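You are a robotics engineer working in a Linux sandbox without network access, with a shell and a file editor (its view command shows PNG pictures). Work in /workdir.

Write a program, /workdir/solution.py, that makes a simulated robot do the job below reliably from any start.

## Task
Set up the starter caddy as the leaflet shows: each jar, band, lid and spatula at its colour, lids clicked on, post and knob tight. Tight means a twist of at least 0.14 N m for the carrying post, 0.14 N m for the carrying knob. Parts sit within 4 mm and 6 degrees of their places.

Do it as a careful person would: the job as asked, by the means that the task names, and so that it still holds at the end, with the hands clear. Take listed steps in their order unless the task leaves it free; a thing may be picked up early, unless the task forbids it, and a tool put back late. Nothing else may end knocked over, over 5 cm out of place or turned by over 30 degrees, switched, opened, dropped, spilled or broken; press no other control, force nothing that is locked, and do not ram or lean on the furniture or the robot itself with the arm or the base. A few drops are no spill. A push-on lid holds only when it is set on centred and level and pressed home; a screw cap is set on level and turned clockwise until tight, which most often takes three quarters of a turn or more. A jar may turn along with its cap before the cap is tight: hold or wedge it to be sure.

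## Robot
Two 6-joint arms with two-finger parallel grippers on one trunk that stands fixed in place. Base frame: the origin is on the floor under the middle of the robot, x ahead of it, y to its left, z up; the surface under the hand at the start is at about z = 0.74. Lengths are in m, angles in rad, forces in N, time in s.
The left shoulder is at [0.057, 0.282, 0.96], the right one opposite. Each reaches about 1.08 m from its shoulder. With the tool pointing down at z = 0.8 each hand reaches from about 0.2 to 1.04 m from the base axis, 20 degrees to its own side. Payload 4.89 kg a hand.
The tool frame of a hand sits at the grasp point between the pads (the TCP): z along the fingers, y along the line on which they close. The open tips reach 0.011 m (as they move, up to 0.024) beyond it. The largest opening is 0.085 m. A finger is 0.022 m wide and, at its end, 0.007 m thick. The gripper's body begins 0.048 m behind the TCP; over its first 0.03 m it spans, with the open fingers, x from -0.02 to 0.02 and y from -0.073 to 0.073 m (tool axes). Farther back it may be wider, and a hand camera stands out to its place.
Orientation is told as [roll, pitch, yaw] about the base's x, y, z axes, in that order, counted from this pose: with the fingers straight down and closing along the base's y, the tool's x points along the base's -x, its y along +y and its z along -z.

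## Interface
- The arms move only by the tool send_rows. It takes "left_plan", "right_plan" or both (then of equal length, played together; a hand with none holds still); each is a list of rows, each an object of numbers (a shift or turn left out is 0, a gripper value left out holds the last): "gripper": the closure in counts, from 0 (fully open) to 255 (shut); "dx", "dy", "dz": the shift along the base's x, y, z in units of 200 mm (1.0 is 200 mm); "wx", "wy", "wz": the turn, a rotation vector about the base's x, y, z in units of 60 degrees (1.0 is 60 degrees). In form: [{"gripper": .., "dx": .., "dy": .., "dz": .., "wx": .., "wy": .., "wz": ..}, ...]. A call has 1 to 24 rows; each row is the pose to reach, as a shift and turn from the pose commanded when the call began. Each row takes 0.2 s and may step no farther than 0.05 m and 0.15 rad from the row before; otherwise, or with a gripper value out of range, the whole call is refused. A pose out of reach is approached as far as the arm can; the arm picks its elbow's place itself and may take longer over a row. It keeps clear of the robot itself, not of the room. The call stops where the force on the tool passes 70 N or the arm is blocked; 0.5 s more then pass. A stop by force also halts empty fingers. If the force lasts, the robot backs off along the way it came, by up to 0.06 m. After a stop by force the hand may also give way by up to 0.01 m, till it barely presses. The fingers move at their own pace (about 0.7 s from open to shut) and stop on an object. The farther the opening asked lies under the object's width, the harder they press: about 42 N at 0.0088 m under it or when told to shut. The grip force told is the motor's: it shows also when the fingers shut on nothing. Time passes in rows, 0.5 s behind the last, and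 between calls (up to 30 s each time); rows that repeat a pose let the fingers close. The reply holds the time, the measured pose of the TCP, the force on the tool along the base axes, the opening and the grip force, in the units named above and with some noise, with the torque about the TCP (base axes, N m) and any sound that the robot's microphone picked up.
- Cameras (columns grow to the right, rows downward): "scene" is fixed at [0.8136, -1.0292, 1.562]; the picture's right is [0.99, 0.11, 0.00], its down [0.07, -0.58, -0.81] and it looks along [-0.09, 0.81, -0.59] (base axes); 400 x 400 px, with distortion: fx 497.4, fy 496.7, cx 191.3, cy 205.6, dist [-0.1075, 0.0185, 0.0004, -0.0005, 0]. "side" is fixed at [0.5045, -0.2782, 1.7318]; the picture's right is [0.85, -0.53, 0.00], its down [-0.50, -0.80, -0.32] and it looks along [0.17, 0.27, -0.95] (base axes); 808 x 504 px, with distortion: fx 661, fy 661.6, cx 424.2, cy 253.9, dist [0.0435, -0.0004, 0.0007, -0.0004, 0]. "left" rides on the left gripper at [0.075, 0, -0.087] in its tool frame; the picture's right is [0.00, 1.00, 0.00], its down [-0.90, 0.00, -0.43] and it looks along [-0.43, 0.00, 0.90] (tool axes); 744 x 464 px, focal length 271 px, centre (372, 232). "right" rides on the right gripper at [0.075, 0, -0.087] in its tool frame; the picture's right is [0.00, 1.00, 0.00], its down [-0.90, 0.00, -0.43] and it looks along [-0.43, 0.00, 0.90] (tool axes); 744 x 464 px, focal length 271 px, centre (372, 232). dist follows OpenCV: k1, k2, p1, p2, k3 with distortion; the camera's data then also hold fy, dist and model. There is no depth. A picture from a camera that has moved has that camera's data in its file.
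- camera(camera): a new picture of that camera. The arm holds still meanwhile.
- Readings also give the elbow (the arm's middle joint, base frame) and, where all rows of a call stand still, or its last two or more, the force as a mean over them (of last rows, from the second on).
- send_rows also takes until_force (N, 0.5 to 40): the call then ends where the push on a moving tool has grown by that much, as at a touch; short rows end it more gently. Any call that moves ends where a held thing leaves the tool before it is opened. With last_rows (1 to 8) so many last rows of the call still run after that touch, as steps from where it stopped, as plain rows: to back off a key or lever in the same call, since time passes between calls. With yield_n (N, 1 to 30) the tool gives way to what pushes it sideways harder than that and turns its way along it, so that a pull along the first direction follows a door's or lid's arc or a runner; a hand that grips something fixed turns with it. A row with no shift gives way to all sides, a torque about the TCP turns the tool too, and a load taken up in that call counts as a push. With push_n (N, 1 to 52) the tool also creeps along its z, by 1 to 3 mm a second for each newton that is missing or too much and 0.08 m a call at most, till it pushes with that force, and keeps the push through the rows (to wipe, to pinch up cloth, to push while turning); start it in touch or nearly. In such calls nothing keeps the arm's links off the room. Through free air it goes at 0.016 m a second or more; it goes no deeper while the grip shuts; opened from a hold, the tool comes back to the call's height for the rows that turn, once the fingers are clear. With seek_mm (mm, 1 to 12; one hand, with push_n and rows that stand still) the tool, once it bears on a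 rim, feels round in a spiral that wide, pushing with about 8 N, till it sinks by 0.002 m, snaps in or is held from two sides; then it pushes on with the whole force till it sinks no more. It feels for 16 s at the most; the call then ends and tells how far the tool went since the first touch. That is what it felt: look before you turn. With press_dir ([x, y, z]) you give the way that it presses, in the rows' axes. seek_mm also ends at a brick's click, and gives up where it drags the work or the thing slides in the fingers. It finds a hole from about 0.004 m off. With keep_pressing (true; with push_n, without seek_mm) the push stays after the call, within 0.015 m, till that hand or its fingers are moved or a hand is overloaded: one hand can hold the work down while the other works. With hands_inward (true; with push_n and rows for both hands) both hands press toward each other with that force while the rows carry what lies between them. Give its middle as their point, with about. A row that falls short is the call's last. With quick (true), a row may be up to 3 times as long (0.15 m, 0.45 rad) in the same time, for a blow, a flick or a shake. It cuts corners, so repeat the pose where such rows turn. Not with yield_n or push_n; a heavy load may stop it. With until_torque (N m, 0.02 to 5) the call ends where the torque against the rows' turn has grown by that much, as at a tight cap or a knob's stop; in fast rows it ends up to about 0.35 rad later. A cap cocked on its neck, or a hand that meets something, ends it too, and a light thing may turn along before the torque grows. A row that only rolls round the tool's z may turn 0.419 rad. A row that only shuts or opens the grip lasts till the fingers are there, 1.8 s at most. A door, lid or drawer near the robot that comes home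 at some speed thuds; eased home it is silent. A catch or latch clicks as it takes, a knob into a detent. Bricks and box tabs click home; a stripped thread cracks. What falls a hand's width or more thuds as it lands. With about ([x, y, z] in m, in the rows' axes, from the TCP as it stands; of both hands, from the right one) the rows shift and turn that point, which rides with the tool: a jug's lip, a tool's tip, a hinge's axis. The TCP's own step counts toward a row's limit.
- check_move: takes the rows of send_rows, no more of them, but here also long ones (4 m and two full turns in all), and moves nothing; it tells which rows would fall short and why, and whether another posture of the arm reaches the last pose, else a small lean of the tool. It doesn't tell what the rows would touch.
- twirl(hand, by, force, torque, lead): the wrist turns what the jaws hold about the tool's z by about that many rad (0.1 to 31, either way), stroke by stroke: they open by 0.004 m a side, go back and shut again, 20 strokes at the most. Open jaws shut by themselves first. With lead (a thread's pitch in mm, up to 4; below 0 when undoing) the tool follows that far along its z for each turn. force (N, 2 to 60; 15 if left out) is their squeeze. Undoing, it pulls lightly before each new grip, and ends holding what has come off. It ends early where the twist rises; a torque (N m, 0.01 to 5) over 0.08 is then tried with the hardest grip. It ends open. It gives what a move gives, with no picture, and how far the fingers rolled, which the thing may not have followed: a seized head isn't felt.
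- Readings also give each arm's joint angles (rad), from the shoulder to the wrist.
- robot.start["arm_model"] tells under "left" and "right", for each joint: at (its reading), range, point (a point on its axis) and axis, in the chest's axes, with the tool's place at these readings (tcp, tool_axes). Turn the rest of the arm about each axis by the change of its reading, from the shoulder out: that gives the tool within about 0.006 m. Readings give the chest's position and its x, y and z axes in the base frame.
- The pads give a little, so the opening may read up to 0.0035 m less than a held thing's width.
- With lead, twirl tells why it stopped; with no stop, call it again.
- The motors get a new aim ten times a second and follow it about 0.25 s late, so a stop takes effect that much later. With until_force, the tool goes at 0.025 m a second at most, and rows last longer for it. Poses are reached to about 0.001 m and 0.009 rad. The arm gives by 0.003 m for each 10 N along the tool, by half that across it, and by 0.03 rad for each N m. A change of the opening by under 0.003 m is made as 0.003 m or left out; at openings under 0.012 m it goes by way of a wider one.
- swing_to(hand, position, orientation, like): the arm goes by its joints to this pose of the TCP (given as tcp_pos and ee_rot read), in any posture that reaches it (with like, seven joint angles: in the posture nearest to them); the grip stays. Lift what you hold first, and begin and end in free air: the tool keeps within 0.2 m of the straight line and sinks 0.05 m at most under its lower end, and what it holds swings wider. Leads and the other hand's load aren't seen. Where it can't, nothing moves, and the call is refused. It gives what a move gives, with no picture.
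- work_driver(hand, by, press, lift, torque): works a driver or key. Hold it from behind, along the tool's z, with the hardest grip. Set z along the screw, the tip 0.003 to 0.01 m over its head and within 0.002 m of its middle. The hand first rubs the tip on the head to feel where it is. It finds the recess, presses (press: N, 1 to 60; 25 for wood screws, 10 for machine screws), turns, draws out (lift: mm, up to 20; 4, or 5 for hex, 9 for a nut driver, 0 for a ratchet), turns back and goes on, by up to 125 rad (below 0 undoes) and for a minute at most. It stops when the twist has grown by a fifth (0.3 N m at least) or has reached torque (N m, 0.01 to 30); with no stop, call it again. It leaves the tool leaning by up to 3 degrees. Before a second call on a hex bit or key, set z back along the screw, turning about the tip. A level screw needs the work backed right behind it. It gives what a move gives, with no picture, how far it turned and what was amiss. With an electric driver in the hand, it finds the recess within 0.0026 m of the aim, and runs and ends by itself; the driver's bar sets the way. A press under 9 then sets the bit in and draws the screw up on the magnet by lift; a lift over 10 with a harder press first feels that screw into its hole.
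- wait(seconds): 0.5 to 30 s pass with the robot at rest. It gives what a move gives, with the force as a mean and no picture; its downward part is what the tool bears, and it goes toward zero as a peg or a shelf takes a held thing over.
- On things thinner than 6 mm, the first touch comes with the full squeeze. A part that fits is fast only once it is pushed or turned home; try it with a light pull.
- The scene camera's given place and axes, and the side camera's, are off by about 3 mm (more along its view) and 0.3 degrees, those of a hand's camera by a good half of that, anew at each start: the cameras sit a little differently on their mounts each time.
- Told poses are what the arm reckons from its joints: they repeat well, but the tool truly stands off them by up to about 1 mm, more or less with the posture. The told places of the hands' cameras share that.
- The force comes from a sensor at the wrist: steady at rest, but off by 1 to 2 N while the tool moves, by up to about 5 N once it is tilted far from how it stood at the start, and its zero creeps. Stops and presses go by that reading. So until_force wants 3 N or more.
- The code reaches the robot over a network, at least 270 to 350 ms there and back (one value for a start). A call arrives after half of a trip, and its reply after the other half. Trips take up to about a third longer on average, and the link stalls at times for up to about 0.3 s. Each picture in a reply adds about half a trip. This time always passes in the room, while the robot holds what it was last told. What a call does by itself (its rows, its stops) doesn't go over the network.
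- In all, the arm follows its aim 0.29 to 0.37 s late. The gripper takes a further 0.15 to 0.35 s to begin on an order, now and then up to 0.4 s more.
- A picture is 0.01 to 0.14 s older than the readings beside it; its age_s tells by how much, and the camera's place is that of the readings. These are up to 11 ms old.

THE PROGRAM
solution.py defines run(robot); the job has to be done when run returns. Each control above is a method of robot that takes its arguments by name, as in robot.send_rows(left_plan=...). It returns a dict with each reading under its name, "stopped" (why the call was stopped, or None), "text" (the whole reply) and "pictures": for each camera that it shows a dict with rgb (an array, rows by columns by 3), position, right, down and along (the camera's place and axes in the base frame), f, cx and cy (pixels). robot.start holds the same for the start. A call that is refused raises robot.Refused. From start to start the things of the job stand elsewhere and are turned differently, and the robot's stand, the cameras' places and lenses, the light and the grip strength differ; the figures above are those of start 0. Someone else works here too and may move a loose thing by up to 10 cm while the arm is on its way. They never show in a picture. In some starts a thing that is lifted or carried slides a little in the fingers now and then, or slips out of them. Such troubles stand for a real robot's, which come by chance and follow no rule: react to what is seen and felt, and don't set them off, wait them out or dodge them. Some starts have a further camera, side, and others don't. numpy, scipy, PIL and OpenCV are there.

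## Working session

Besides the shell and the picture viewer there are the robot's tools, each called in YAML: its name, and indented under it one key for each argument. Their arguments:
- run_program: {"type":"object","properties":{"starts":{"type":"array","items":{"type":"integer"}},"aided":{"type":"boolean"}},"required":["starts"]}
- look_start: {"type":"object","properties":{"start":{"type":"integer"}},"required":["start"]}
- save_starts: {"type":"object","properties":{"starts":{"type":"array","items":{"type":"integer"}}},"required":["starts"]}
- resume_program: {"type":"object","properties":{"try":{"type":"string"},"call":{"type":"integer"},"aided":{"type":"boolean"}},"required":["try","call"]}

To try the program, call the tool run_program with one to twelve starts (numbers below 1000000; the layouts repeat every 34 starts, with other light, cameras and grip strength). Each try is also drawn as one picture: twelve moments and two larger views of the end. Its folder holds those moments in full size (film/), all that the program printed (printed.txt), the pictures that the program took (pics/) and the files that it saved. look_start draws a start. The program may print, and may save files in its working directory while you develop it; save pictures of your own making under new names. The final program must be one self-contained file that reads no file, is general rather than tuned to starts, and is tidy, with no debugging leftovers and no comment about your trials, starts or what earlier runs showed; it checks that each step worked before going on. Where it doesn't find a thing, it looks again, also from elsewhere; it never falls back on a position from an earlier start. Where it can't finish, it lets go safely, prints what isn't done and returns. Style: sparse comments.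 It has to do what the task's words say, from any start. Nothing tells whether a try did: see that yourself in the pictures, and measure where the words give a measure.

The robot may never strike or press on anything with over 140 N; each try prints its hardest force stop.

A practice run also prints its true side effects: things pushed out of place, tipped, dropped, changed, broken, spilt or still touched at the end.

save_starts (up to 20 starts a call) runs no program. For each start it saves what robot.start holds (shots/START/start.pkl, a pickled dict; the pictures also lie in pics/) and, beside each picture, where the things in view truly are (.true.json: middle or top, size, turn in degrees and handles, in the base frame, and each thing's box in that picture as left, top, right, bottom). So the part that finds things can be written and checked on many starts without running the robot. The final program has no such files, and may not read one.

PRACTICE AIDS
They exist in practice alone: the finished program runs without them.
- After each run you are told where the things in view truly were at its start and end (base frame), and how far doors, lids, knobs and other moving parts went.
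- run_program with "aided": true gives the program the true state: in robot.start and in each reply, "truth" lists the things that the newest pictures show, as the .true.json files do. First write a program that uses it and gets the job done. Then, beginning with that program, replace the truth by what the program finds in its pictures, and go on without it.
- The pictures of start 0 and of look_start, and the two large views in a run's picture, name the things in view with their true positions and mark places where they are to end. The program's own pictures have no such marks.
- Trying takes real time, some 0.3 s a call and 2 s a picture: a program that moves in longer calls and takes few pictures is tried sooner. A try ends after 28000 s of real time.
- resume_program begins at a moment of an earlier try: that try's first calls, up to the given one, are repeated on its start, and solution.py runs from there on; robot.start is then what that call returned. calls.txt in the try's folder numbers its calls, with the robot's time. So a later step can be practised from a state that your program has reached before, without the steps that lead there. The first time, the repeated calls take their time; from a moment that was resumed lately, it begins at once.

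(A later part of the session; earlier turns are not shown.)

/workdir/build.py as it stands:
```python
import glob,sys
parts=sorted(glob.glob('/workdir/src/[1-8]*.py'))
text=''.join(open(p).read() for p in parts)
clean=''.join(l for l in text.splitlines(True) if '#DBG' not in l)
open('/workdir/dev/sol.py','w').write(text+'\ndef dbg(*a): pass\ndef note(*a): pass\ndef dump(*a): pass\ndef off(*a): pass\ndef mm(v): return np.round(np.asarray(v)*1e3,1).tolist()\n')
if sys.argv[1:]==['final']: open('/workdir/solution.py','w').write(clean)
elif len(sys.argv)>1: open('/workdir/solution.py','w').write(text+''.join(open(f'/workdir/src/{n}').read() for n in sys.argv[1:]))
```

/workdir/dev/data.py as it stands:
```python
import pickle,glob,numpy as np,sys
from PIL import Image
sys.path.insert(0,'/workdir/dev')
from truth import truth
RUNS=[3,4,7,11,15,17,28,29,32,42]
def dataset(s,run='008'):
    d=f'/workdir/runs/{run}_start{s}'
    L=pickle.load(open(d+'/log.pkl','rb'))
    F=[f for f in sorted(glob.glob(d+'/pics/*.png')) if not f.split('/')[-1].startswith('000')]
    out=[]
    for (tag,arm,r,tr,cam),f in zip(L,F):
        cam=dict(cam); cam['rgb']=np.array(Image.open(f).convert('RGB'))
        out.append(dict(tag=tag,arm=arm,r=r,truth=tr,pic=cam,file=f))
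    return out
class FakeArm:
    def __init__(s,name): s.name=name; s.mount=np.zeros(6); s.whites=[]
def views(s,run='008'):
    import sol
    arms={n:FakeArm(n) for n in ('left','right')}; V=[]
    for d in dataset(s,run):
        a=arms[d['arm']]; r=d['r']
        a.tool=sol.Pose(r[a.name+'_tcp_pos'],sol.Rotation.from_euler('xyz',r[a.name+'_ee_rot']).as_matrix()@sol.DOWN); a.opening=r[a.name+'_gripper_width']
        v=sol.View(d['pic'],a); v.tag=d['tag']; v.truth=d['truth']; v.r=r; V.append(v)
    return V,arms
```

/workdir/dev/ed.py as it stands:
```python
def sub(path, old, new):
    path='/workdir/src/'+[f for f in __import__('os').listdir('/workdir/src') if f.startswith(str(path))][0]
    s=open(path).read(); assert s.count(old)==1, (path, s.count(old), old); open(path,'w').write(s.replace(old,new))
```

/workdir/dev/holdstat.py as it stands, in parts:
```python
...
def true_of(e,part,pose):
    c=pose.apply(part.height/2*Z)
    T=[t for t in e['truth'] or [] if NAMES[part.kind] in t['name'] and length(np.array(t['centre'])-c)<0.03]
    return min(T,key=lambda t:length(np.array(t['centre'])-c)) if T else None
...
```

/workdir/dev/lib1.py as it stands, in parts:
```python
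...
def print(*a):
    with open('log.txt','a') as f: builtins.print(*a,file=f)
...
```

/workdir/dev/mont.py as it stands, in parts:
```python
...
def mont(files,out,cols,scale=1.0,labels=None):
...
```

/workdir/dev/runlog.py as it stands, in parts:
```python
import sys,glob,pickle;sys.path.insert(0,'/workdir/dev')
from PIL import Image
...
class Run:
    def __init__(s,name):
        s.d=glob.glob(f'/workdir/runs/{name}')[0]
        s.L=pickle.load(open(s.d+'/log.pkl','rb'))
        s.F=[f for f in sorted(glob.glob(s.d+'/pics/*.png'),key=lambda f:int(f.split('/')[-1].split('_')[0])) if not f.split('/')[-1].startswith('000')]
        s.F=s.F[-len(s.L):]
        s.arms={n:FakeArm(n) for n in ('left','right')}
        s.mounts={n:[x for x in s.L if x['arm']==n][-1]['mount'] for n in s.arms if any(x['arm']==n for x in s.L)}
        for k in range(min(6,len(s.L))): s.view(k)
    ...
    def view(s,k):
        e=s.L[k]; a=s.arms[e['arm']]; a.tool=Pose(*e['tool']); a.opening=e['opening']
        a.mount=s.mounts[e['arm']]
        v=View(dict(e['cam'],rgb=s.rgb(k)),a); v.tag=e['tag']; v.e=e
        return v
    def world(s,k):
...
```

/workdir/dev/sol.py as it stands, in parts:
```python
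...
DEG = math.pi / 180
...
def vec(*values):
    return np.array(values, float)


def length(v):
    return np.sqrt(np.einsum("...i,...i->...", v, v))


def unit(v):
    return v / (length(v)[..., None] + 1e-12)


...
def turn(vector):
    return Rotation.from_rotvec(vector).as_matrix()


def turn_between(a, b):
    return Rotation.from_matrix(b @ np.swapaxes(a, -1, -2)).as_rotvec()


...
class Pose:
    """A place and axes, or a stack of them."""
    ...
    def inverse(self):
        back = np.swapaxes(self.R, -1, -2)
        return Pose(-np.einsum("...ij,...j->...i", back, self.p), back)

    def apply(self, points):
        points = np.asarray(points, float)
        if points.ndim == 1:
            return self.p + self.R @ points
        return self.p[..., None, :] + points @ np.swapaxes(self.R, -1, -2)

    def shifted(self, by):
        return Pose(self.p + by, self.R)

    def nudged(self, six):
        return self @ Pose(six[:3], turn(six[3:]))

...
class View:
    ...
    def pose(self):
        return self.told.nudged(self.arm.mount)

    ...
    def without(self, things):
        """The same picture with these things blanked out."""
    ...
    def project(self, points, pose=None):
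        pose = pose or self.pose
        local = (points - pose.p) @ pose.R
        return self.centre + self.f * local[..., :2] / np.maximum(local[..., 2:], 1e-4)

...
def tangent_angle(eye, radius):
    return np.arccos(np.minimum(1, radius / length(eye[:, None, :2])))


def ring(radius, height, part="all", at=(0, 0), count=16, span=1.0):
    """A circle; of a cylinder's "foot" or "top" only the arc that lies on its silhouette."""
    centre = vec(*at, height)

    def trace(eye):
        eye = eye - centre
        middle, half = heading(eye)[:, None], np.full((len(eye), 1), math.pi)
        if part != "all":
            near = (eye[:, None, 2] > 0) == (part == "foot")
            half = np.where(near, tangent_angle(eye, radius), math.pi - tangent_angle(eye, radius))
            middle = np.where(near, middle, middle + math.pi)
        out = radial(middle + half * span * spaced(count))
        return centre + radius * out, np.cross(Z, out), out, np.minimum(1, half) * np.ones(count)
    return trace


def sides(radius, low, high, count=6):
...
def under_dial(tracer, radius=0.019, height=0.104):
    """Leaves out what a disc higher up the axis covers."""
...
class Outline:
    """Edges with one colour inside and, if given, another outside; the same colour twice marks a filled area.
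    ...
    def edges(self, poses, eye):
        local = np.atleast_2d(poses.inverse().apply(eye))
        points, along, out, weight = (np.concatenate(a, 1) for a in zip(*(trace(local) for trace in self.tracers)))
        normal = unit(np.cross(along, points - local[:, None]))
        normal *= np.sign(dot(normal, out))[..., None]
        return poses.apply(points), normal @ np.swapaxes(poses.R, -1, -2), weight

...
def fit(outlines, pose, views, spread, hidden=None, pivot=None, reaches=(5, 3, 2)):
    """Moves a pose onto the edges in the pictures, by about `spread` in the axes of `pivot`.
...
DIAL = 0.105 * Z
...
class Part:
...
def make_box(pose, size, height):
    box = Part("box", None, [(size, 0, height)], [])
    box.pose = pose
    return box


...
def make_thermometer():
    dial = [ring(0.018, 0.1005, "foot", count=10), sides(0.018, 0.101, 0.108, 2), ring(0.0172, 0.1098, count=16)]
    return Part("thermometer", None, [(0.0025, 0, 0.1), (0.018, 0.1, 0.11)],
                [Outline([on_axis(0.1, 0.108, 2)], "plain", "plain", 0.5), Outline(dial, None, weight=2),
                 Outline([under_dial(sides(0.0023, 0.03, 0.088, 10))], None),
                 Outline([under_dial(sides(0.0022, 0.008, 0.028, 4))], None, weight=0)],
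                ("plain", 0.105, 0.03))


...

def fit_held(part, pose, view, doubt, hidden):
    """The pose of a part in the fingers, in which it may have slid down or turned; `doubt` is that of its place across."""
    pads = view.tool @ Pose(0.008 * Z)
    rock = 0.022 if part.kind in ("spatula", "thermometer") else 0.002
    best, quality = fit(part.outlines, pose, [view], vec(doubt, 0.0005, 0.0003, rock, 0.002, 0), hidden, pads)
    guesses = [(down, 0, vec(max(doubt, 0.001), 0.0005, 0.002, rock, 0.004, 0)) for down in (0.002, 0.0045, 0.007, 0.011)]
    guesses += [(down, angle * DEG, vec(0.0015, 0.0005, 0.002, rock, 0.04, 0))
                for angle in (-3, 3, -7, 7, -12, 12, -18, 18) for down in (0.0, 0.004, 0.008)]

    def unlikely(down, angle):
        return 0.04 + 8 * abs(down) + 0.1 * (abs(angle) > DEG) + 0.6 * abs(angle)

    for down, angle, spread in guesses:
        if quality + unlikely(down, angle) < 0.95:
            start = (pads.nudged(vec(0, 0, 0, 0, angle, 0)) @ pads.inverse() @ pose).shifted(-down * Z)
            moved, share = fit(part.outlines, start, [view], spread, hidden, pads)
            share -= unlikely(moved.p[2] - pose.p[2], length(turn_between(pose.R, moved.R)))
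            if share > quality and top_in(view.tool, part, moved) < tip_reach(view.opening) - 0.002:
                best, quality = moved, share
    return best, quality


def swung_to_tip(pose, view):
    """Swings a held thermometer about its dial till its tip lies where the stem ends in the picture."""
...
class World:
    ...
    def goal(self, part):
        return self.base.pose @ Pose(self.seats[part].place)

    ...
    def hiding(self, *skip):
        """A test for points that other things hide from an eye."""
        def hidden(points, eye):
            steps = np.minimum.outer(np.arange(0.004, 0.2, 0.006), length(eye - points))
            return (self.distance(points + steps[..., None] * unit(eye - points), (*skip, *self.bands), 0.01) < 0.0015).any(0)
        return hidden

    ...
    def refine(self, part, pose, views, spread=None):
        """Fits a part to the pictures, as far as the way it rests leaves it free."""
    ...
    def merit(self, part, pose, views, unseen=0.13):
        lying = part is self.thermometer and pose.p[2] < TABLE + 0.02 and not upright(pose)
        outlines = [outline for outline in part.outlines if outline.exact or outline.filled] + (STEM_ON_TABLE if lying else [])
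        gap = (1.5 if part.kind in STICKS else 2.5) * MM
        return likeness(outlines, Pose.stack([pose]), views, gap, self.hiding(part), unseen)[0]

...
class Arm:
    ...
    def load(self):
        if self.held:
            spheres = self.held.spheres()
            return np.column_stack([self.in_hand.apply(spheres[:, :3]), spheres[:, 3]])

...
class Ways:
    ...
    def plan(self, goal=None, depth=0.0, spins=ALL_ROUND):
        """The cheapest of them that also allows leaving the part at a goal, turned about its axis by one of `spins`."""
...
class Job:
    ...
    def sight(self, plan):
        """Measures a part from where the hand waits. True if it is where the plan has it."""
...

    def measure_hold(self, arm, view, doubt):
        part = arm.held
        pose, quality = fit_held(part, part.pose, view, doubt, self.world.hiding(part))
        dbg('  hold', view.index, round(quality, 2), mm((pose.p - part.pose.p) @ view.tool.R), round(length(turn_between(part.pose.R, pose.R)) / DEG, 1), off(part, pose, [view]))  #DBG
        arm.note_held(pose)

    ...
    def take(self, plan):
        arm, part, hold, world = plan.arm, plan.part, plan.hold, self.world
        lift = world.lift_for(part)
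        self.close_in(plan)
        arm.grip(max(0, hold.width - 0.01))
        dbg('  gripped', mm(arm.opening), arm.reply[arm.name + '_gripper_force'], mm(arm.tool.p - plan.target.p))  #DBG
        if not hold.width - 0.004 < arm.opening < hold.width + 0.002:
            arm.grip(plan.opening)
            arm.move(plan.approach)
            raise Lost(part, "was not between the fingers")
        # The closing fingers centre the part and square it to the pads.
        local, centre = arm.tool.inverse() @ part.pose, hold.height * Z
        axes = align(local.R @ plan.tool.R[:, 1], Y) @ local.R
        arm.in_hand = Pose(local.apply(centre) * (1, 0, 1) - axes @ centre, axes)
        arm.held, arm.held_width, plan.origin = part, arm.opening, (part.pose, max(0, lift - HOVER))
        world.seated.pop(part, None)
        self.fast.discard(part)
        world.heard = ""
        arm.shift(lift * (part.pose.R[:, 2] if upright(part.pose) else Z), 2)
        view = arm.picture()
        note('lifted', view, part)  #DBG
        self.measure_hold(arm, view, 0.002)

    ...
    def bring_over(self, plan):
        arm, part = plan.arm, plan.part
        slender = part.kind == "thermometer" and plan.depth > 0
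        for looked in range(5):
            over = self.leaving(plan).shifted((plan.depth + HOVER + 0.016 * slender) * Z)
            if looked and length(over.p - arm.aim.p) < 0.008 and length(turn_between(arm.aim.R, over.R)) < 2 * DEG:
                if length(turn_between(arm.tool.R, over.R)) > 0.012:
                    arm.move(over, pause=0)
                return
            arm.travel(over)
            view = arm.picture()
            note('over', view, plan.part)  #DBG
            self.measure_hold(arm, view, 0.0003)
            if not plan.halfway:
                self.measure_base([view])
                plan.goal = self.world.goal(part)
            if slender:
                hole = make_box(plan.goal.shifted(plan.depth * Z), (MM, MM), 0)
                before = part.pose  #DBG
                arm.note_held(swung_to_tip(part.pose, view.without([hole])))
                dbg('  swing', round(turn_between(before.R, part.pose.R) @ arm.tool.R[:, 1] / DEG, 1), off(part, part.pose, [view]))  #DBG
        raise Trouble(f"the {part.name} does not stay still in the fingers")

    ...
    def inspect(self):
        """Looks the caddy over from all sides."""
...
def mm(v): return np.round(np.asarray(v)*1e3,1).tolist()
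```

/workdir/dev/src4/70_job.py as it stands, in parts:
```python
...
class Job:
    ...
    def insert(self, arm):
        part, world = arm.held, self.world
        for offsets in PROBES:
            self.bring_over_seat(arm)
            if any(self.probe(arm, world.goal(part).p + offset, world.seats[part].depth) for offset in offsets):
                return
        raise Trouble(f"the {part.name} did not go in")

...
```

View /tmp/a.png

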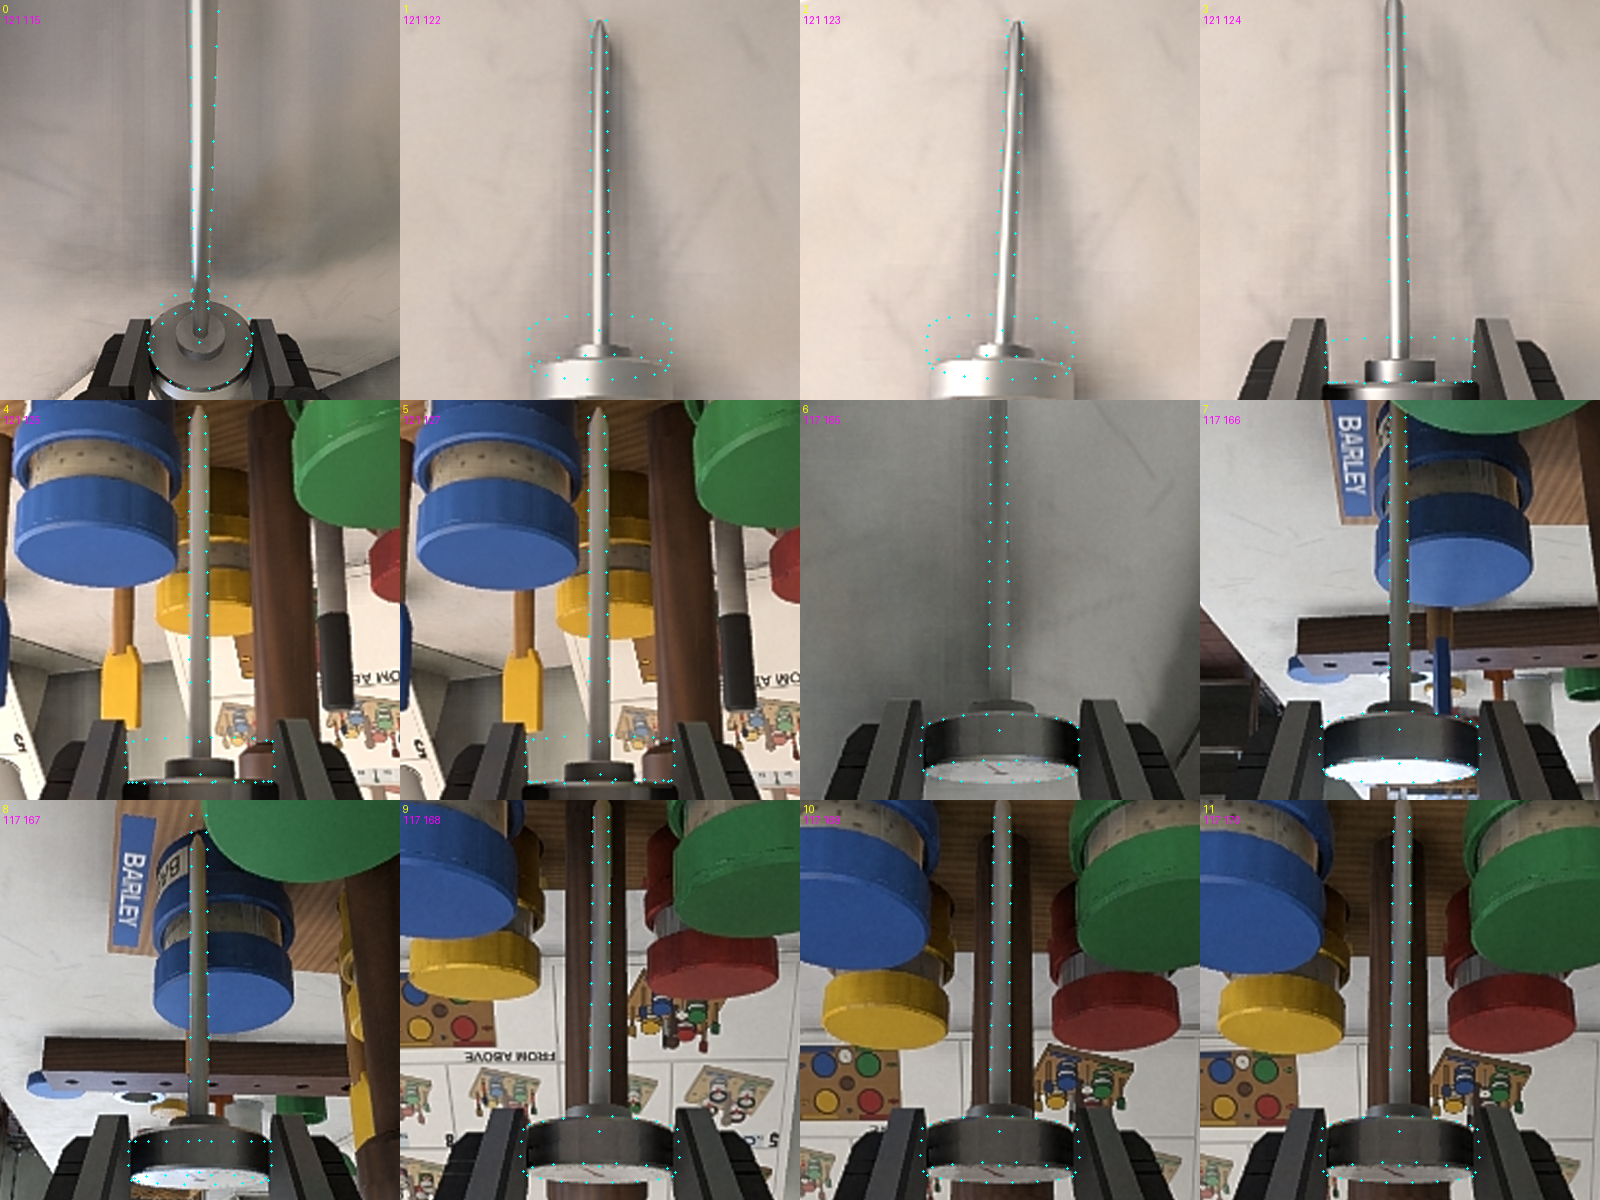

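```bash
cd /workdir && rm -f /tmp/a.png; python - <<'E'
import sys; sys.path.insert(0,'dev')
from runlog import *
ims=[]
def show(v,th,p,size=400,half=50,at=0.098):
    c=v.project(p.apply(at*Z)); k=size/(2*half); M=np.array([[k,0,size/2-k*c[0]],[0,k,size/2-k*c[1]]])
    im=Image.fromarray(cv2.warpAffine(v.rgb,M,(size,size),flags=cv2.INTER_CUBIC)); d=ImageDraw.Draw(im)
    for o in th.outlines:
        P,n,w=o.edges(p,v.pose.p)
        for q in v.project(P[0][w[0]>0.3]):
            u=M@[*q,1]; d.ellipse([u[0]-1,u[1]-1,u[0]+1,u[1]+1],fill=(0,255,255))
    for o in [Outline([ring(0.008,0.095,count=24),sides(0.008,0.095,0.1,3),sides(0.0025,0.004,0.006,1),sides(0.0008,0,0,1)],None)]:
        P,n,w=o.edges(p,v.pose.p)
        for q in v.project(P[0]):
            u=M@[*q,1]; d.ellipse([u[0]-1,u[1]-1,u[0]+1,u[1]+1],fill=(255,0,255))
    return im
r=Run('022_start121'); V=[r.view(k) for k in (117,118,119,120,121,122,123)]; W=r.world(123); th=W.thermometer
for s in (-0.01,-0.005,0,0.005,0.01):
    st=th.pose.shifted(s*unit(th.pose.R[:,2]*(1,1,0)))
    print(s,[ (round(q,2),mm((p.p-th.pose.p)@th.pose.R[:,2]),round(W.merit(th,p,vs),2)) for vs in (V[:5],V[5:]) for p,q in [W.refine(th,st,vs)]])
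p,q=W.refine(th,st,V)
ims+=[show(v,th,p) for v in V[2:]]+[show(v,th,p,half=20,at=0.003) for v in V[4:]]
r=Run('022_start121'); v=r.view(115); ims.append(show(v,th,v.tool@Pose(*r.L[116]['in_hand'])))
r=Run('022_start118'); V=[r.view(k) for k in (114,115)]; W=r.world(115); p,q=W.refine(W.thermometer,W.thermometer.pose,V); print(q)
ims+=[show(v,th,p) for v in V]+[show(V[0],th,p,half=20,at=0.003)]
mont(ims,'/tmp/a.png',4)
E
```

```text
-0.01 [(np.float64(0.47), -9.6, np.float64(0.59)), (np.float64(0.37), -9.4, np.float64(0.44))]
-0.005 [(np.float64(0.51), -3.7, np.float64(0.68)), (np.float64(0.44), -4.3, np.float64(0.51))]
0 [(np.float64(0.66), -0.0, np.float64(0.75)), (np.float64(0.5), 0.9, np.float64(0.52))]
0.005 [(np.float64(0.51), 4.7, np.float64(0.69)), (np.float64(0.53), 5.9, np.float64(0.67))]
0.01 [(np.float64(0.65), 9.5, np.float64(0.76)), (np.float64(0.73), 10.1, np.float64(0.77))]
0.7753154936977847
```

View /tmp/a.png

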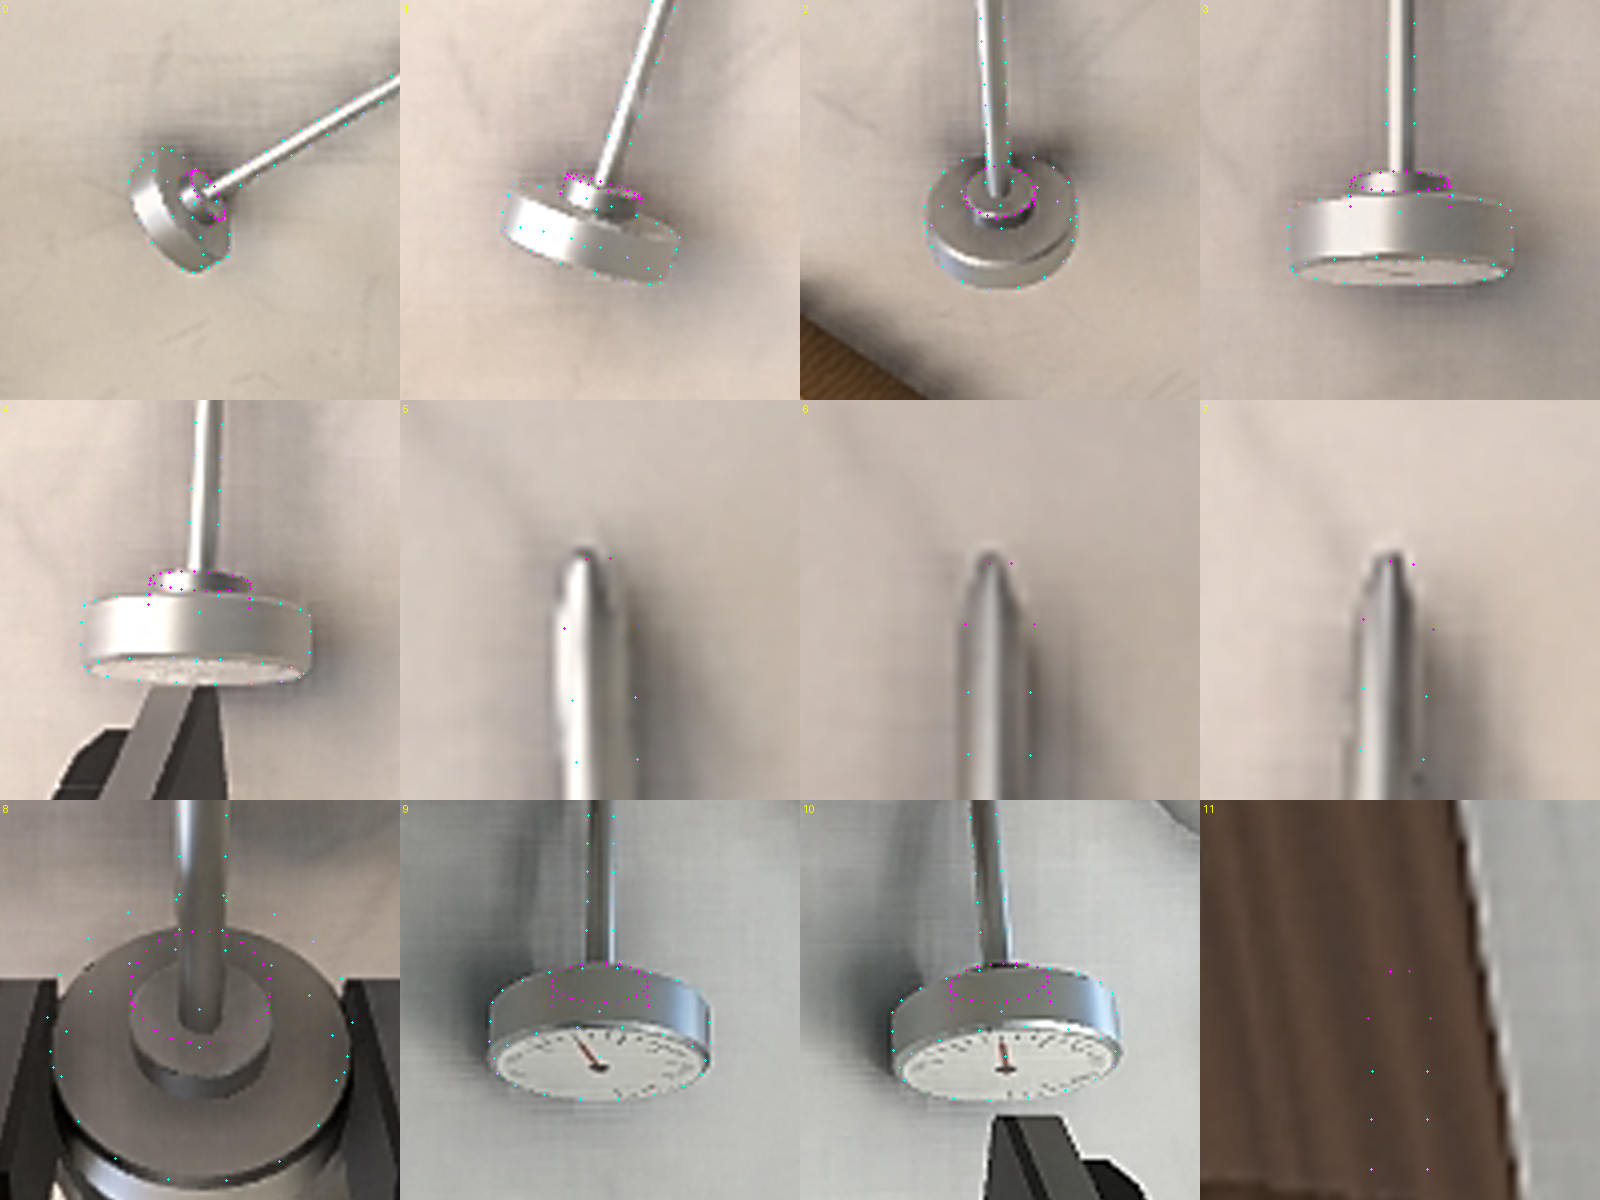

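```bash
cd /workdir && cat > dev/thhold2.py <<'E'
import sys;sys.path.insert(0,'/workdir/dev')
from runlog import *
from holdstat import true_of
import sol, inspect
rows=[]
for d in [d for p in sys.argv[1:] for d in sorted(glob.glob('/workdir/runs/'+p))]:
    L=pickle.load(open(d+'/log.pkl','rb')); ks=[k for k,e in enumerate(L) if e.get('held')=='thermometer' and e['tag']]
    if not ks: continue
    r=Run(d.split('/')[-1]); n=0
    for k in ks:
        e=r.L[k]; first=e['tag'].startswith('lifted')
        n=0 if first else n+1
        if n>3: continue
        v=r.view(k); W=r.world(k); th=W.thermometer
        if first: ih=Pose(*e['in_hand']); ih0=ih; at=0.105 if e['opening']>0.02 else 0.078
        p0=v.tool@ih; th.pose=p0
        extra=(at,) if 'height' in inspect.signature(fit_held).parameters else ()
        p1,q=fit_held(th,p0,v,0.002 if first else 0.0003,W.hiding(th),*extra)
        p=p1 if first or p1.R[2,2]<0.9 else swung_to_tip(p1,v.without([make_box(W.goal(th).shifted(0.022*Z),(0.001,0.001),0)]))
        ih=v.tool.inverse()@p
        t=true_of(e,th,p); er=lambda p: np.round((np.array(t['centre'])-p.apply(0.055*Z))@v.tool.R*1e3,1) if t else ''
        print(d[-11:].replace('start',''),k,e['tag'][:1],'q',round(q,2),'lean',round(math.degrees(math.acos(-ih.R[2,2]))),'dial',np.round((ih.apply(DIAL)-ih0.apply(DIAL))*1e3,1),'turn',np.round(turn_between(p0.R,p1.R)@v.tool.R/DEG,1),'sw',np.round(turn_between(p1.R,p.R)@v.tool.R/DEG,1)[1],er(p),flush=True)
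E
python dev/thhold2.py '022*' > /tmp/old22.txt & python dev/thhold2.py '019*' > /tmp/old19.txt; wait
cat > /tmp/e4.py <<'E'
import sys; sys.path.insert(0,'dev')
from ed import sub
sub(25, '''def ring(radius, height, part="all", at=(0, 0), count=16, span=1.0):
    """A circle; of a cylinder's "foot" or "top" only the arc that lies on its silhouette."""''',
'''def ring(radius, height, part="all", at=(0, 0), count=16, span=1.0, creased=False):
    """A circle; of a cylinder's "foot" or "top" only the arc on its silhouette or, if `creased`, all that is in sight."""''')
sub(25, '''            half = np.where(near, tangent_angle(eye, radius), math.pi - tangent_angle(eye, radius))''',
'''            half = np.where(near, tangent_angle(eye, radius), math.pi - tangent_angle(eye, radius) * (not creased))''')
sub(30, '''    dial = [ring(0.018, 0.1005, "foot", count=10), sides(0.018, 0.101, 0.108, 2), ring(0.0172, 0.1098, count=16)]
''', '''    dial = [ring(0.018, 0.1003, "foot", count=14, creased=True), sides(0.018, 0.101, 0.108, 2),
            ring(0.0172, 0.1098, "top", creased=True), under_dial(ring(0.008, 0.095, "foot", count=8, creased=True)),
            under_dial(sides(0.008, 0.0955, 0.0995, 2))]
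''')
sub(35, '''def fit_held(part, pose, view, doubt, hidden):
    """The pose of a part in the fingers, in which it may have slid down or turned; `doubt` is that of its place across."""
    pads = view.tool @ Pose(0.008 * Z)
    rock = 0.022 if part.kind in ("spatula", "thermometer") else 0.002
    best, quality = fit(part.outlines, pose, [view], vec(doubt, 0.0005, 0.0003, rock, 0.002, 0), hidden, pads)
''', '''def fit_held(part, pose, view, doubt, hidden, height):
    """The pose of a part held at a height, which may have slid down or turned; `doubt` is that of its place across."""
    pads = Pose(pose.apply(height * Z), view.tool.R)

    def turned(by):
        return Pose(pads.p, turn(by) @ pads.R) @ pads.inverse() @ pose

    # A thin part is not held square to the pads: it can rock.
    rock, hinge = 0.022 if part.kind in ("spatula", "thermometer") else 0.002, np.cross(pose.R[:, 2], pads.R[:, 1])
    rocked = [turned(angle * DEG * hinge) for angle in (0, -1.5, 1.5, -3, 3, -4.5, 4.5)[:7 if rock > 0.01 else 1]]
    rocking = np.abs(hinge @ pads.R) * rock
    fits = [fit(part.outlines, start, [view], vec(doubt, 0.0005, 0.0003, *rocking + 0.002 * Y), hidden, pads) for start in rocked]
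    best, quality = max(fits, key=lambda row: row[1] - length(turn_between(pose.R, row[0].R)))
    pose = turned(turn_between(pose.R, best.R) @ hinge * hinge)
''')
sub(35, '''    guesses = [(down, 0, vec(max(doubt, 0.001), 0.0005, 0.002, rock, 0.004, 0)) for down in (0.002, 0.0045, 0.007, 0.011)]
    guesses += [(down, angle * DEG, vec(0.0015, 0.0005, 0.002, rock, 0.04, 0))
''', '''    guesses = [(down, 0, vec(max(doubt, 0.001), 0.0005, 0.002, *rocking + 0.004 * Y)) for down in (0.002, 0.0045, 0.007, 0.011)]
    guesses += [(down, angle * DEG, vec(0.0015, 0.0005, 0.002, *rocking + 0.04 * Y))
''')
sub(35, '''            start = (pads.nudged(vec(0, 0, 0, 0, angle, 0)) @ pads.inverse() @ pose).shifted(-down * Z)
            moved, share = fit(part.outlines, start, [view], spread, hidden, pads)
            share -= unlikely(moved.p[2] - pose.p[2], length(turn_between(pose.R, moved.R)))
''', '''            moved, share = fit(part.outlines, turned(angle * pads.R[:, 1]).shifted(-down * Z), [view], spread, hidden, pads)
            share -= unlikely(length(moved.apply(height * Z) - pads.p), length(turn_between(pose.R, moved.R)))
''')
sub(70, '''    def measure_hold(self, arm, view, doubt):
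        part = arm.held
        pose, quality = fit_held(part, part.pose, view, doubt, self.world.hiding(part))
''', '''    def measure_hold(self, plan, view, doubt):
        arm, part = plan.arm, plan.part
        pose, quality = fit_held(part, part.pose, view, doubt, self.world.hiding(part), plan.hold.height)
''')
sub(70, 'self.measure_hold(arm, view, 0.002)', 'self.measure_hold(plan, view, 0.002)')
sub(70, 'self.measure_hold(arm, view, 0.0003)', 'self.measure_hold(plan, view, 0.0003)')
E
python /tmp/e4.py && python build.py && (python dev/thhold2.py '022*' > /tmp/new22.txt & python dev/thhold2.py '019*' > /tmp/new19.txt; wait); paste -d'|' <(cut -c1-88 /tmp/old22.txt | awk '{printf "%-88s\n",$0}') <(cut -d' ' -f4- /tmp/new22.txt)
```

```text
22_110 158 l q 0.72 lean 116 dial [-0.2  0.  -0. ] turn [-0.2  0.   0. ] sw 0.0         |q 0.69 lean 116 dial [-0.1  0.1 -0. ] turn [-0.   0.  -0.2] sw 0.0 
22_110 159 o q 0.71 lean 116 dial [-0.2  0.1 -0. ] turn [-0.5  0.  -0. ] sw 0.0         |q 0.75 lean 115 dial [-0.7  0.2 -2. ] turn [-0.1 -0.8 -0.3] sw 0.0 
22_110 167 l q 0.74 lean 45 dial [-0.2  0.  -0. ] turn [-0.4  0.   0. ] sw 0.0          |q 0.7 lean 45 dial [-0.1 -0.1 -0. ] turn [-0.3  0.   0.3] sw 0.0 
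22_110 168 o q 0.71 lean 45 dial [-0.1 -0.1  0. ] turn [-0.2 -0.  -0. ] sw 0.5          |q 0.75 lean 45 dial [ 0.  -0.3  0. ] turn [-0.1 -0.   0.1] sw 0.5 
22_111 116 l q 0.85 lean 8 dial [ 0.1 -0.   0. ] turn [0.8 0.  0. ] sw 0.0              |q 0.87 lean 8 dial [0.  0.  0.1] turn [ 1.5  0.  -0.2] sw 0.0 
22_111 117 o q 0.89 lean 7 dial [ 0.1 -0.   0.1] turn [ 0.3 -0.  -0. ] sw -0.3          |q 0.9 lean 7 dial [-0.   0.   0.1] turn [-0.3  0.   0. ] sw -0.3 
22_112 122 l q 0.88 lean 8 dial [-0.3 -0.2 -0.1] turn [ 0.5 -0.  -0. ] sw 0.0           |q 0.87 lean 8 dial [-0.3 -0.2 -0.1] turn [ 0.5 -0.  -0.2] sw 0.0 
22_112 123 o q 0.86 lean 8 dial [-0.2 -0.1 -0.1] turn [ 0.2 -0.   0. ] sw 0.3           |q 0.86 lean 8 dial [-0.3 -0.2 -0.1] turn [ 0.1 -0.  -0. ] sw 0.3 
22_113 121 l q 0.63 lean 41 dial [0.  0.  0.1] turn [-0.3  0.   0. ] sw 0.0             |q 0.66 lean 41 dial [ 0.1 -0.1  0. ] turn [-1.3  0.   1.1] sw 0.0 
22_113 122 o q 0.89 lean 43 dial [0.1 0.2 0.1] turn [-1.3  0.   0. ] sw 1.2             |q 0.84 lean 42 dial [0.1 0.1 0. ] turn [ 0.2  0.  -0.4] sw 1.0 
22_115 118 l q 0.82 lean 15 dial [ 0.1  0.3 -0. ] turn [ 0.5 -0.  -0. ] sw 0.0          |q 0.82 lean 15 dial [-0.   0.2  0. ] turn [ 0.5 -0.   0.4] sw 0.0 
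22_115 119 o q 0.95 lean 15 dial [ 0.1  0.4 -0. ] turn [ 0.3 -0.  -0. ] sw 0.3          |q 0.96 lean 15 dial [-0.1  0.3  0. ] turn [ 0.5 -0.   0.4] sw 0.3 
22_117 165 l q 0.78 lean 45 dial [ 0.  -0.2 -0. ] turn [-0.1 -0.   0. ] sw 0.0          |q 0.75 lean 45 dial [ 0.1 -0.2 -0.1] turn [-0.1 -0.   0.1] sw 0.0 
22_117 166 o q 0.8 lean 44 dial [ 1.4 -0.2 -1.4] turn [ 0.  -0.1  0. ] sw -0.5          |q 0.83 lean 44 dial [ 0.2 -0.2 -0.1] turn [-0.1 -0.   0.1] sw -0.4 
22_117 167 o q 0.81 lean 56 dial [ 1.3  0.  -1.5] turn [ 0. -0.  0.] sw 11.9            |q 0.79 lean 57 dial [ 0.3 -0.1 -0.1] turn [ 0.1 -0.   0. ] sw 12.6 
22_117 168 o q 0.66 lean 46 dial [ 2.5 -0.  -1.1] turn [-0.8 -9.3  0. ] sw -0.5         |q 0.64 lean 47 dial [ 1.6 -0.4 -0.1] turn [ -0.4 -10.7   0.6] sw 0.3 
22_118 116 l q 0.43 lean 41 dial [1.1 0.2 0. ] turn [-0.5  0.  -0. ] sw 0.0             |q 0.77 lean 41 dial [ 0.9 -0.4  0. ] turn [-2.7  0.   2.4] sw 0.0 
22_118 117 o q 0.48 lean 41 dial [ 1.   0.1 -0.1] turn [-0. -0. -0.] sw 0.3             |q 0.77 lean 42 dial [ 0.9 -0.2 -0. ] turn [-0.1  0.  -0. ] sw 0.8 
22_118 118 o q 0.62 lean 41 dial [ 1.  -0.  -0.1] turn [-0.3 -0.   0. ] sw 0.1          |q 0.76 lean 42 dial [1.  0.1 0. ] turn [-0.  -0.  -0.2] sw 0.3 
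22_118 119 o q 0.53 lean 42 dial [ 1.  -0.3 -0.1] turn [ 0.3 -0.  -0. ] sw 0.6          |q 0.82 lean 42 dial [ 1.1 -0.   0.1] turn [-0.1 -0.   0.3] sw -0.1 
22_121 115 l q 0.57 lean 113 dial [-0.2 -0.1  0. ] turn [ 0.4 -0.  -0. ] sw 0.0         |q 0.66 lean 113 dial [-0.4 -0.  -0. ] turn [ 0.  -0.   0.1] sw 0.0 
22_121 116 o q 0.74 lean 113 dial [-0.2 -0.  -0. ] turn [-0.5  0.  -0. ] sw 0.0         |q 0.78 lean 113 dial [-0.4  0.  -0.2] turn [-0.   0.  -0.2] sw 0.0 
22_121 124 l q 0.6 lean 53 dial [-6.   0.1 10.4] turn [0.8 0.  0. ] sw 0.0              |q 0.48 lean 53 dial [-6.   0.2 10.4] turn [ 0.3  0.1 -0.6] sw 0.0 
22_121 125 o q 0.6 lean 53 dial [-5.8  0.1 10.5] turn [-0.1  0.   0. ] sw 0.2           |q 0.51 lean 53 dial [-5.8 -0.1 10.5] turn [-0.7  0.   0.6] sw 0.4 
22_121 126 o q 0.62 lean 53 dial [-4.6  0.2 10.1] turn [0.1 0.1 0. ] sw -0.4            |q 0.53 lean 53 dial [-5.8 -0.1 10.5] turn [ 0.1 -0.  -0.3] sw 0.1 
22_121 127 o q 0.62 lean 53 dial [-4.7  0.2 10. ] turn [ 0.1  0.  -0. ] sw 0.4          |q 0.5 lean 53 dial [-5.7  0.  10.6] turn [ 0.4 -0.  -0. ] sw -0.1 
22_123 183 l q 0.87 lean 8 dial [-0.   0.2 -0. ] turn [ 0.2 -0.  -0. ] sw 0.0           |q 0.87 lean 8 dial [-0.1  0.2  0. ] turn [ 0.2 -0.  -0. ] sw 0.0 
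22_123 184 o q 0.89 lean 7 dial [-0.   0.2 -0. ] turn [ 0.7 -0.  -0. ] sw -0.3          |q 0.91 lean 7 dial [-0.2  0.3  0. ] turn [ 0.7 -0.  -0.2] sw -0.2 
22_125 115 l q 0.75 lean 0 dial [-0.5 -0.3 -0.1] turn [ 0.1 -0.  -0. ] sw 0.0           |q 0.8 lean 1 dial [-0.6 -0.3 -0.1] turn [ 0.7 -0.  -0. ] sw 0.0 
22_125 116 o q 0.86 lean 1 dial [-0.5 -0.3 -0.2] turn [ 0.5 -0.   0. ] sw -0.3          |q 0.89 lean 1 dial [-0.5 -0.3 -0.2] turn [ 0. -0. -0.] sw -0.3 
22_127 115 l q 0.45 lean 109 dial [-0.3 -0.2 -0. ] turn [ 0.4 -0.   0. ] sw 0.0         |q 0.69 lean 109 dial [-0.2 -0.5 -0. ] turn [ 0.5 -0.   1.9] sw 0.0 
22_127 116 o q 0.43 lean 109 dial [-0.2 -0.1  0. ] turn [-0.4  0.  -0. ] sw 0.0         |q 0.82 lean 109 dial [-0.3 -0.5  0. ] turn [ 0.  -0.   0.1] sw 0.0 
22_127 124 l q 0.74 lean 45 dial [-0.1 -0.2  0. ] turn [-0.5  0.  -0. ] sw 0.0          |q 0.75 lean 45 dial [ 0.  -0.3 -0. ] turn [-0.4  0.   0.4] sw 0.0 
22_127 125 o q 0.77 lean 46 dial [ 0.  -0.1  0. ] turn [-0. -0.  0.] sw 1.3             |q 0.76 lean 46 dial [ 0.1 -0.2 -0. ] turn [ 0.1 -0.  -0.1] sw 1.3 
22_132 116 l q 0.84 lean 0 dial [-0.3  0.1 -0.1] turn [-0. -0. -0.] sw 0.0              |q 0.87 lean 0 dial [-0.3  0.1 -0.1] turn [-0. -0. -0.] sw 0.0 
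22_132 117 o q 0.85 lean 1 dial [-0.1  0.2 -0.1] turn [ 0.9 -0.  -0. ] sw -0.2          |q 0.85 lean 1 dial [-0.2  0.3 -0.1] turn [ 0.9 -0.   0. ] sw -0.2 Traceback (most recent call last):
  File "/workdir/dev/thhold2.py", line 7, in <module>
    L=pickle.load(open(d+'/log.pkl','rb')); ks=[k for k,e in enumerate(L) if e.get('held')=='thermometer' and e['tag']]
                  ~~~~^^^^^^^^^^^^^^^^^^^
FileNotFoundError: [Errno 2] No such file or directory: '/workdir/runs/019_start53/log.pkl'
Traceback (most recent call last):
  File "/workdir/dev/thhold2.py", line 7, in <module>
    L=pickle.load(open(d+'/log.pkl','rb')); ks=[k for k,e in enumerate(L) if e.get('held')=='thermometer' and e['tag']]
                  ~~~~^^^^^^^^^^^^^^^^^^^
FileNotFoundError: [Errno 2] No such file or directory: '/workdir/runs/019_start53/log.pkl'
```

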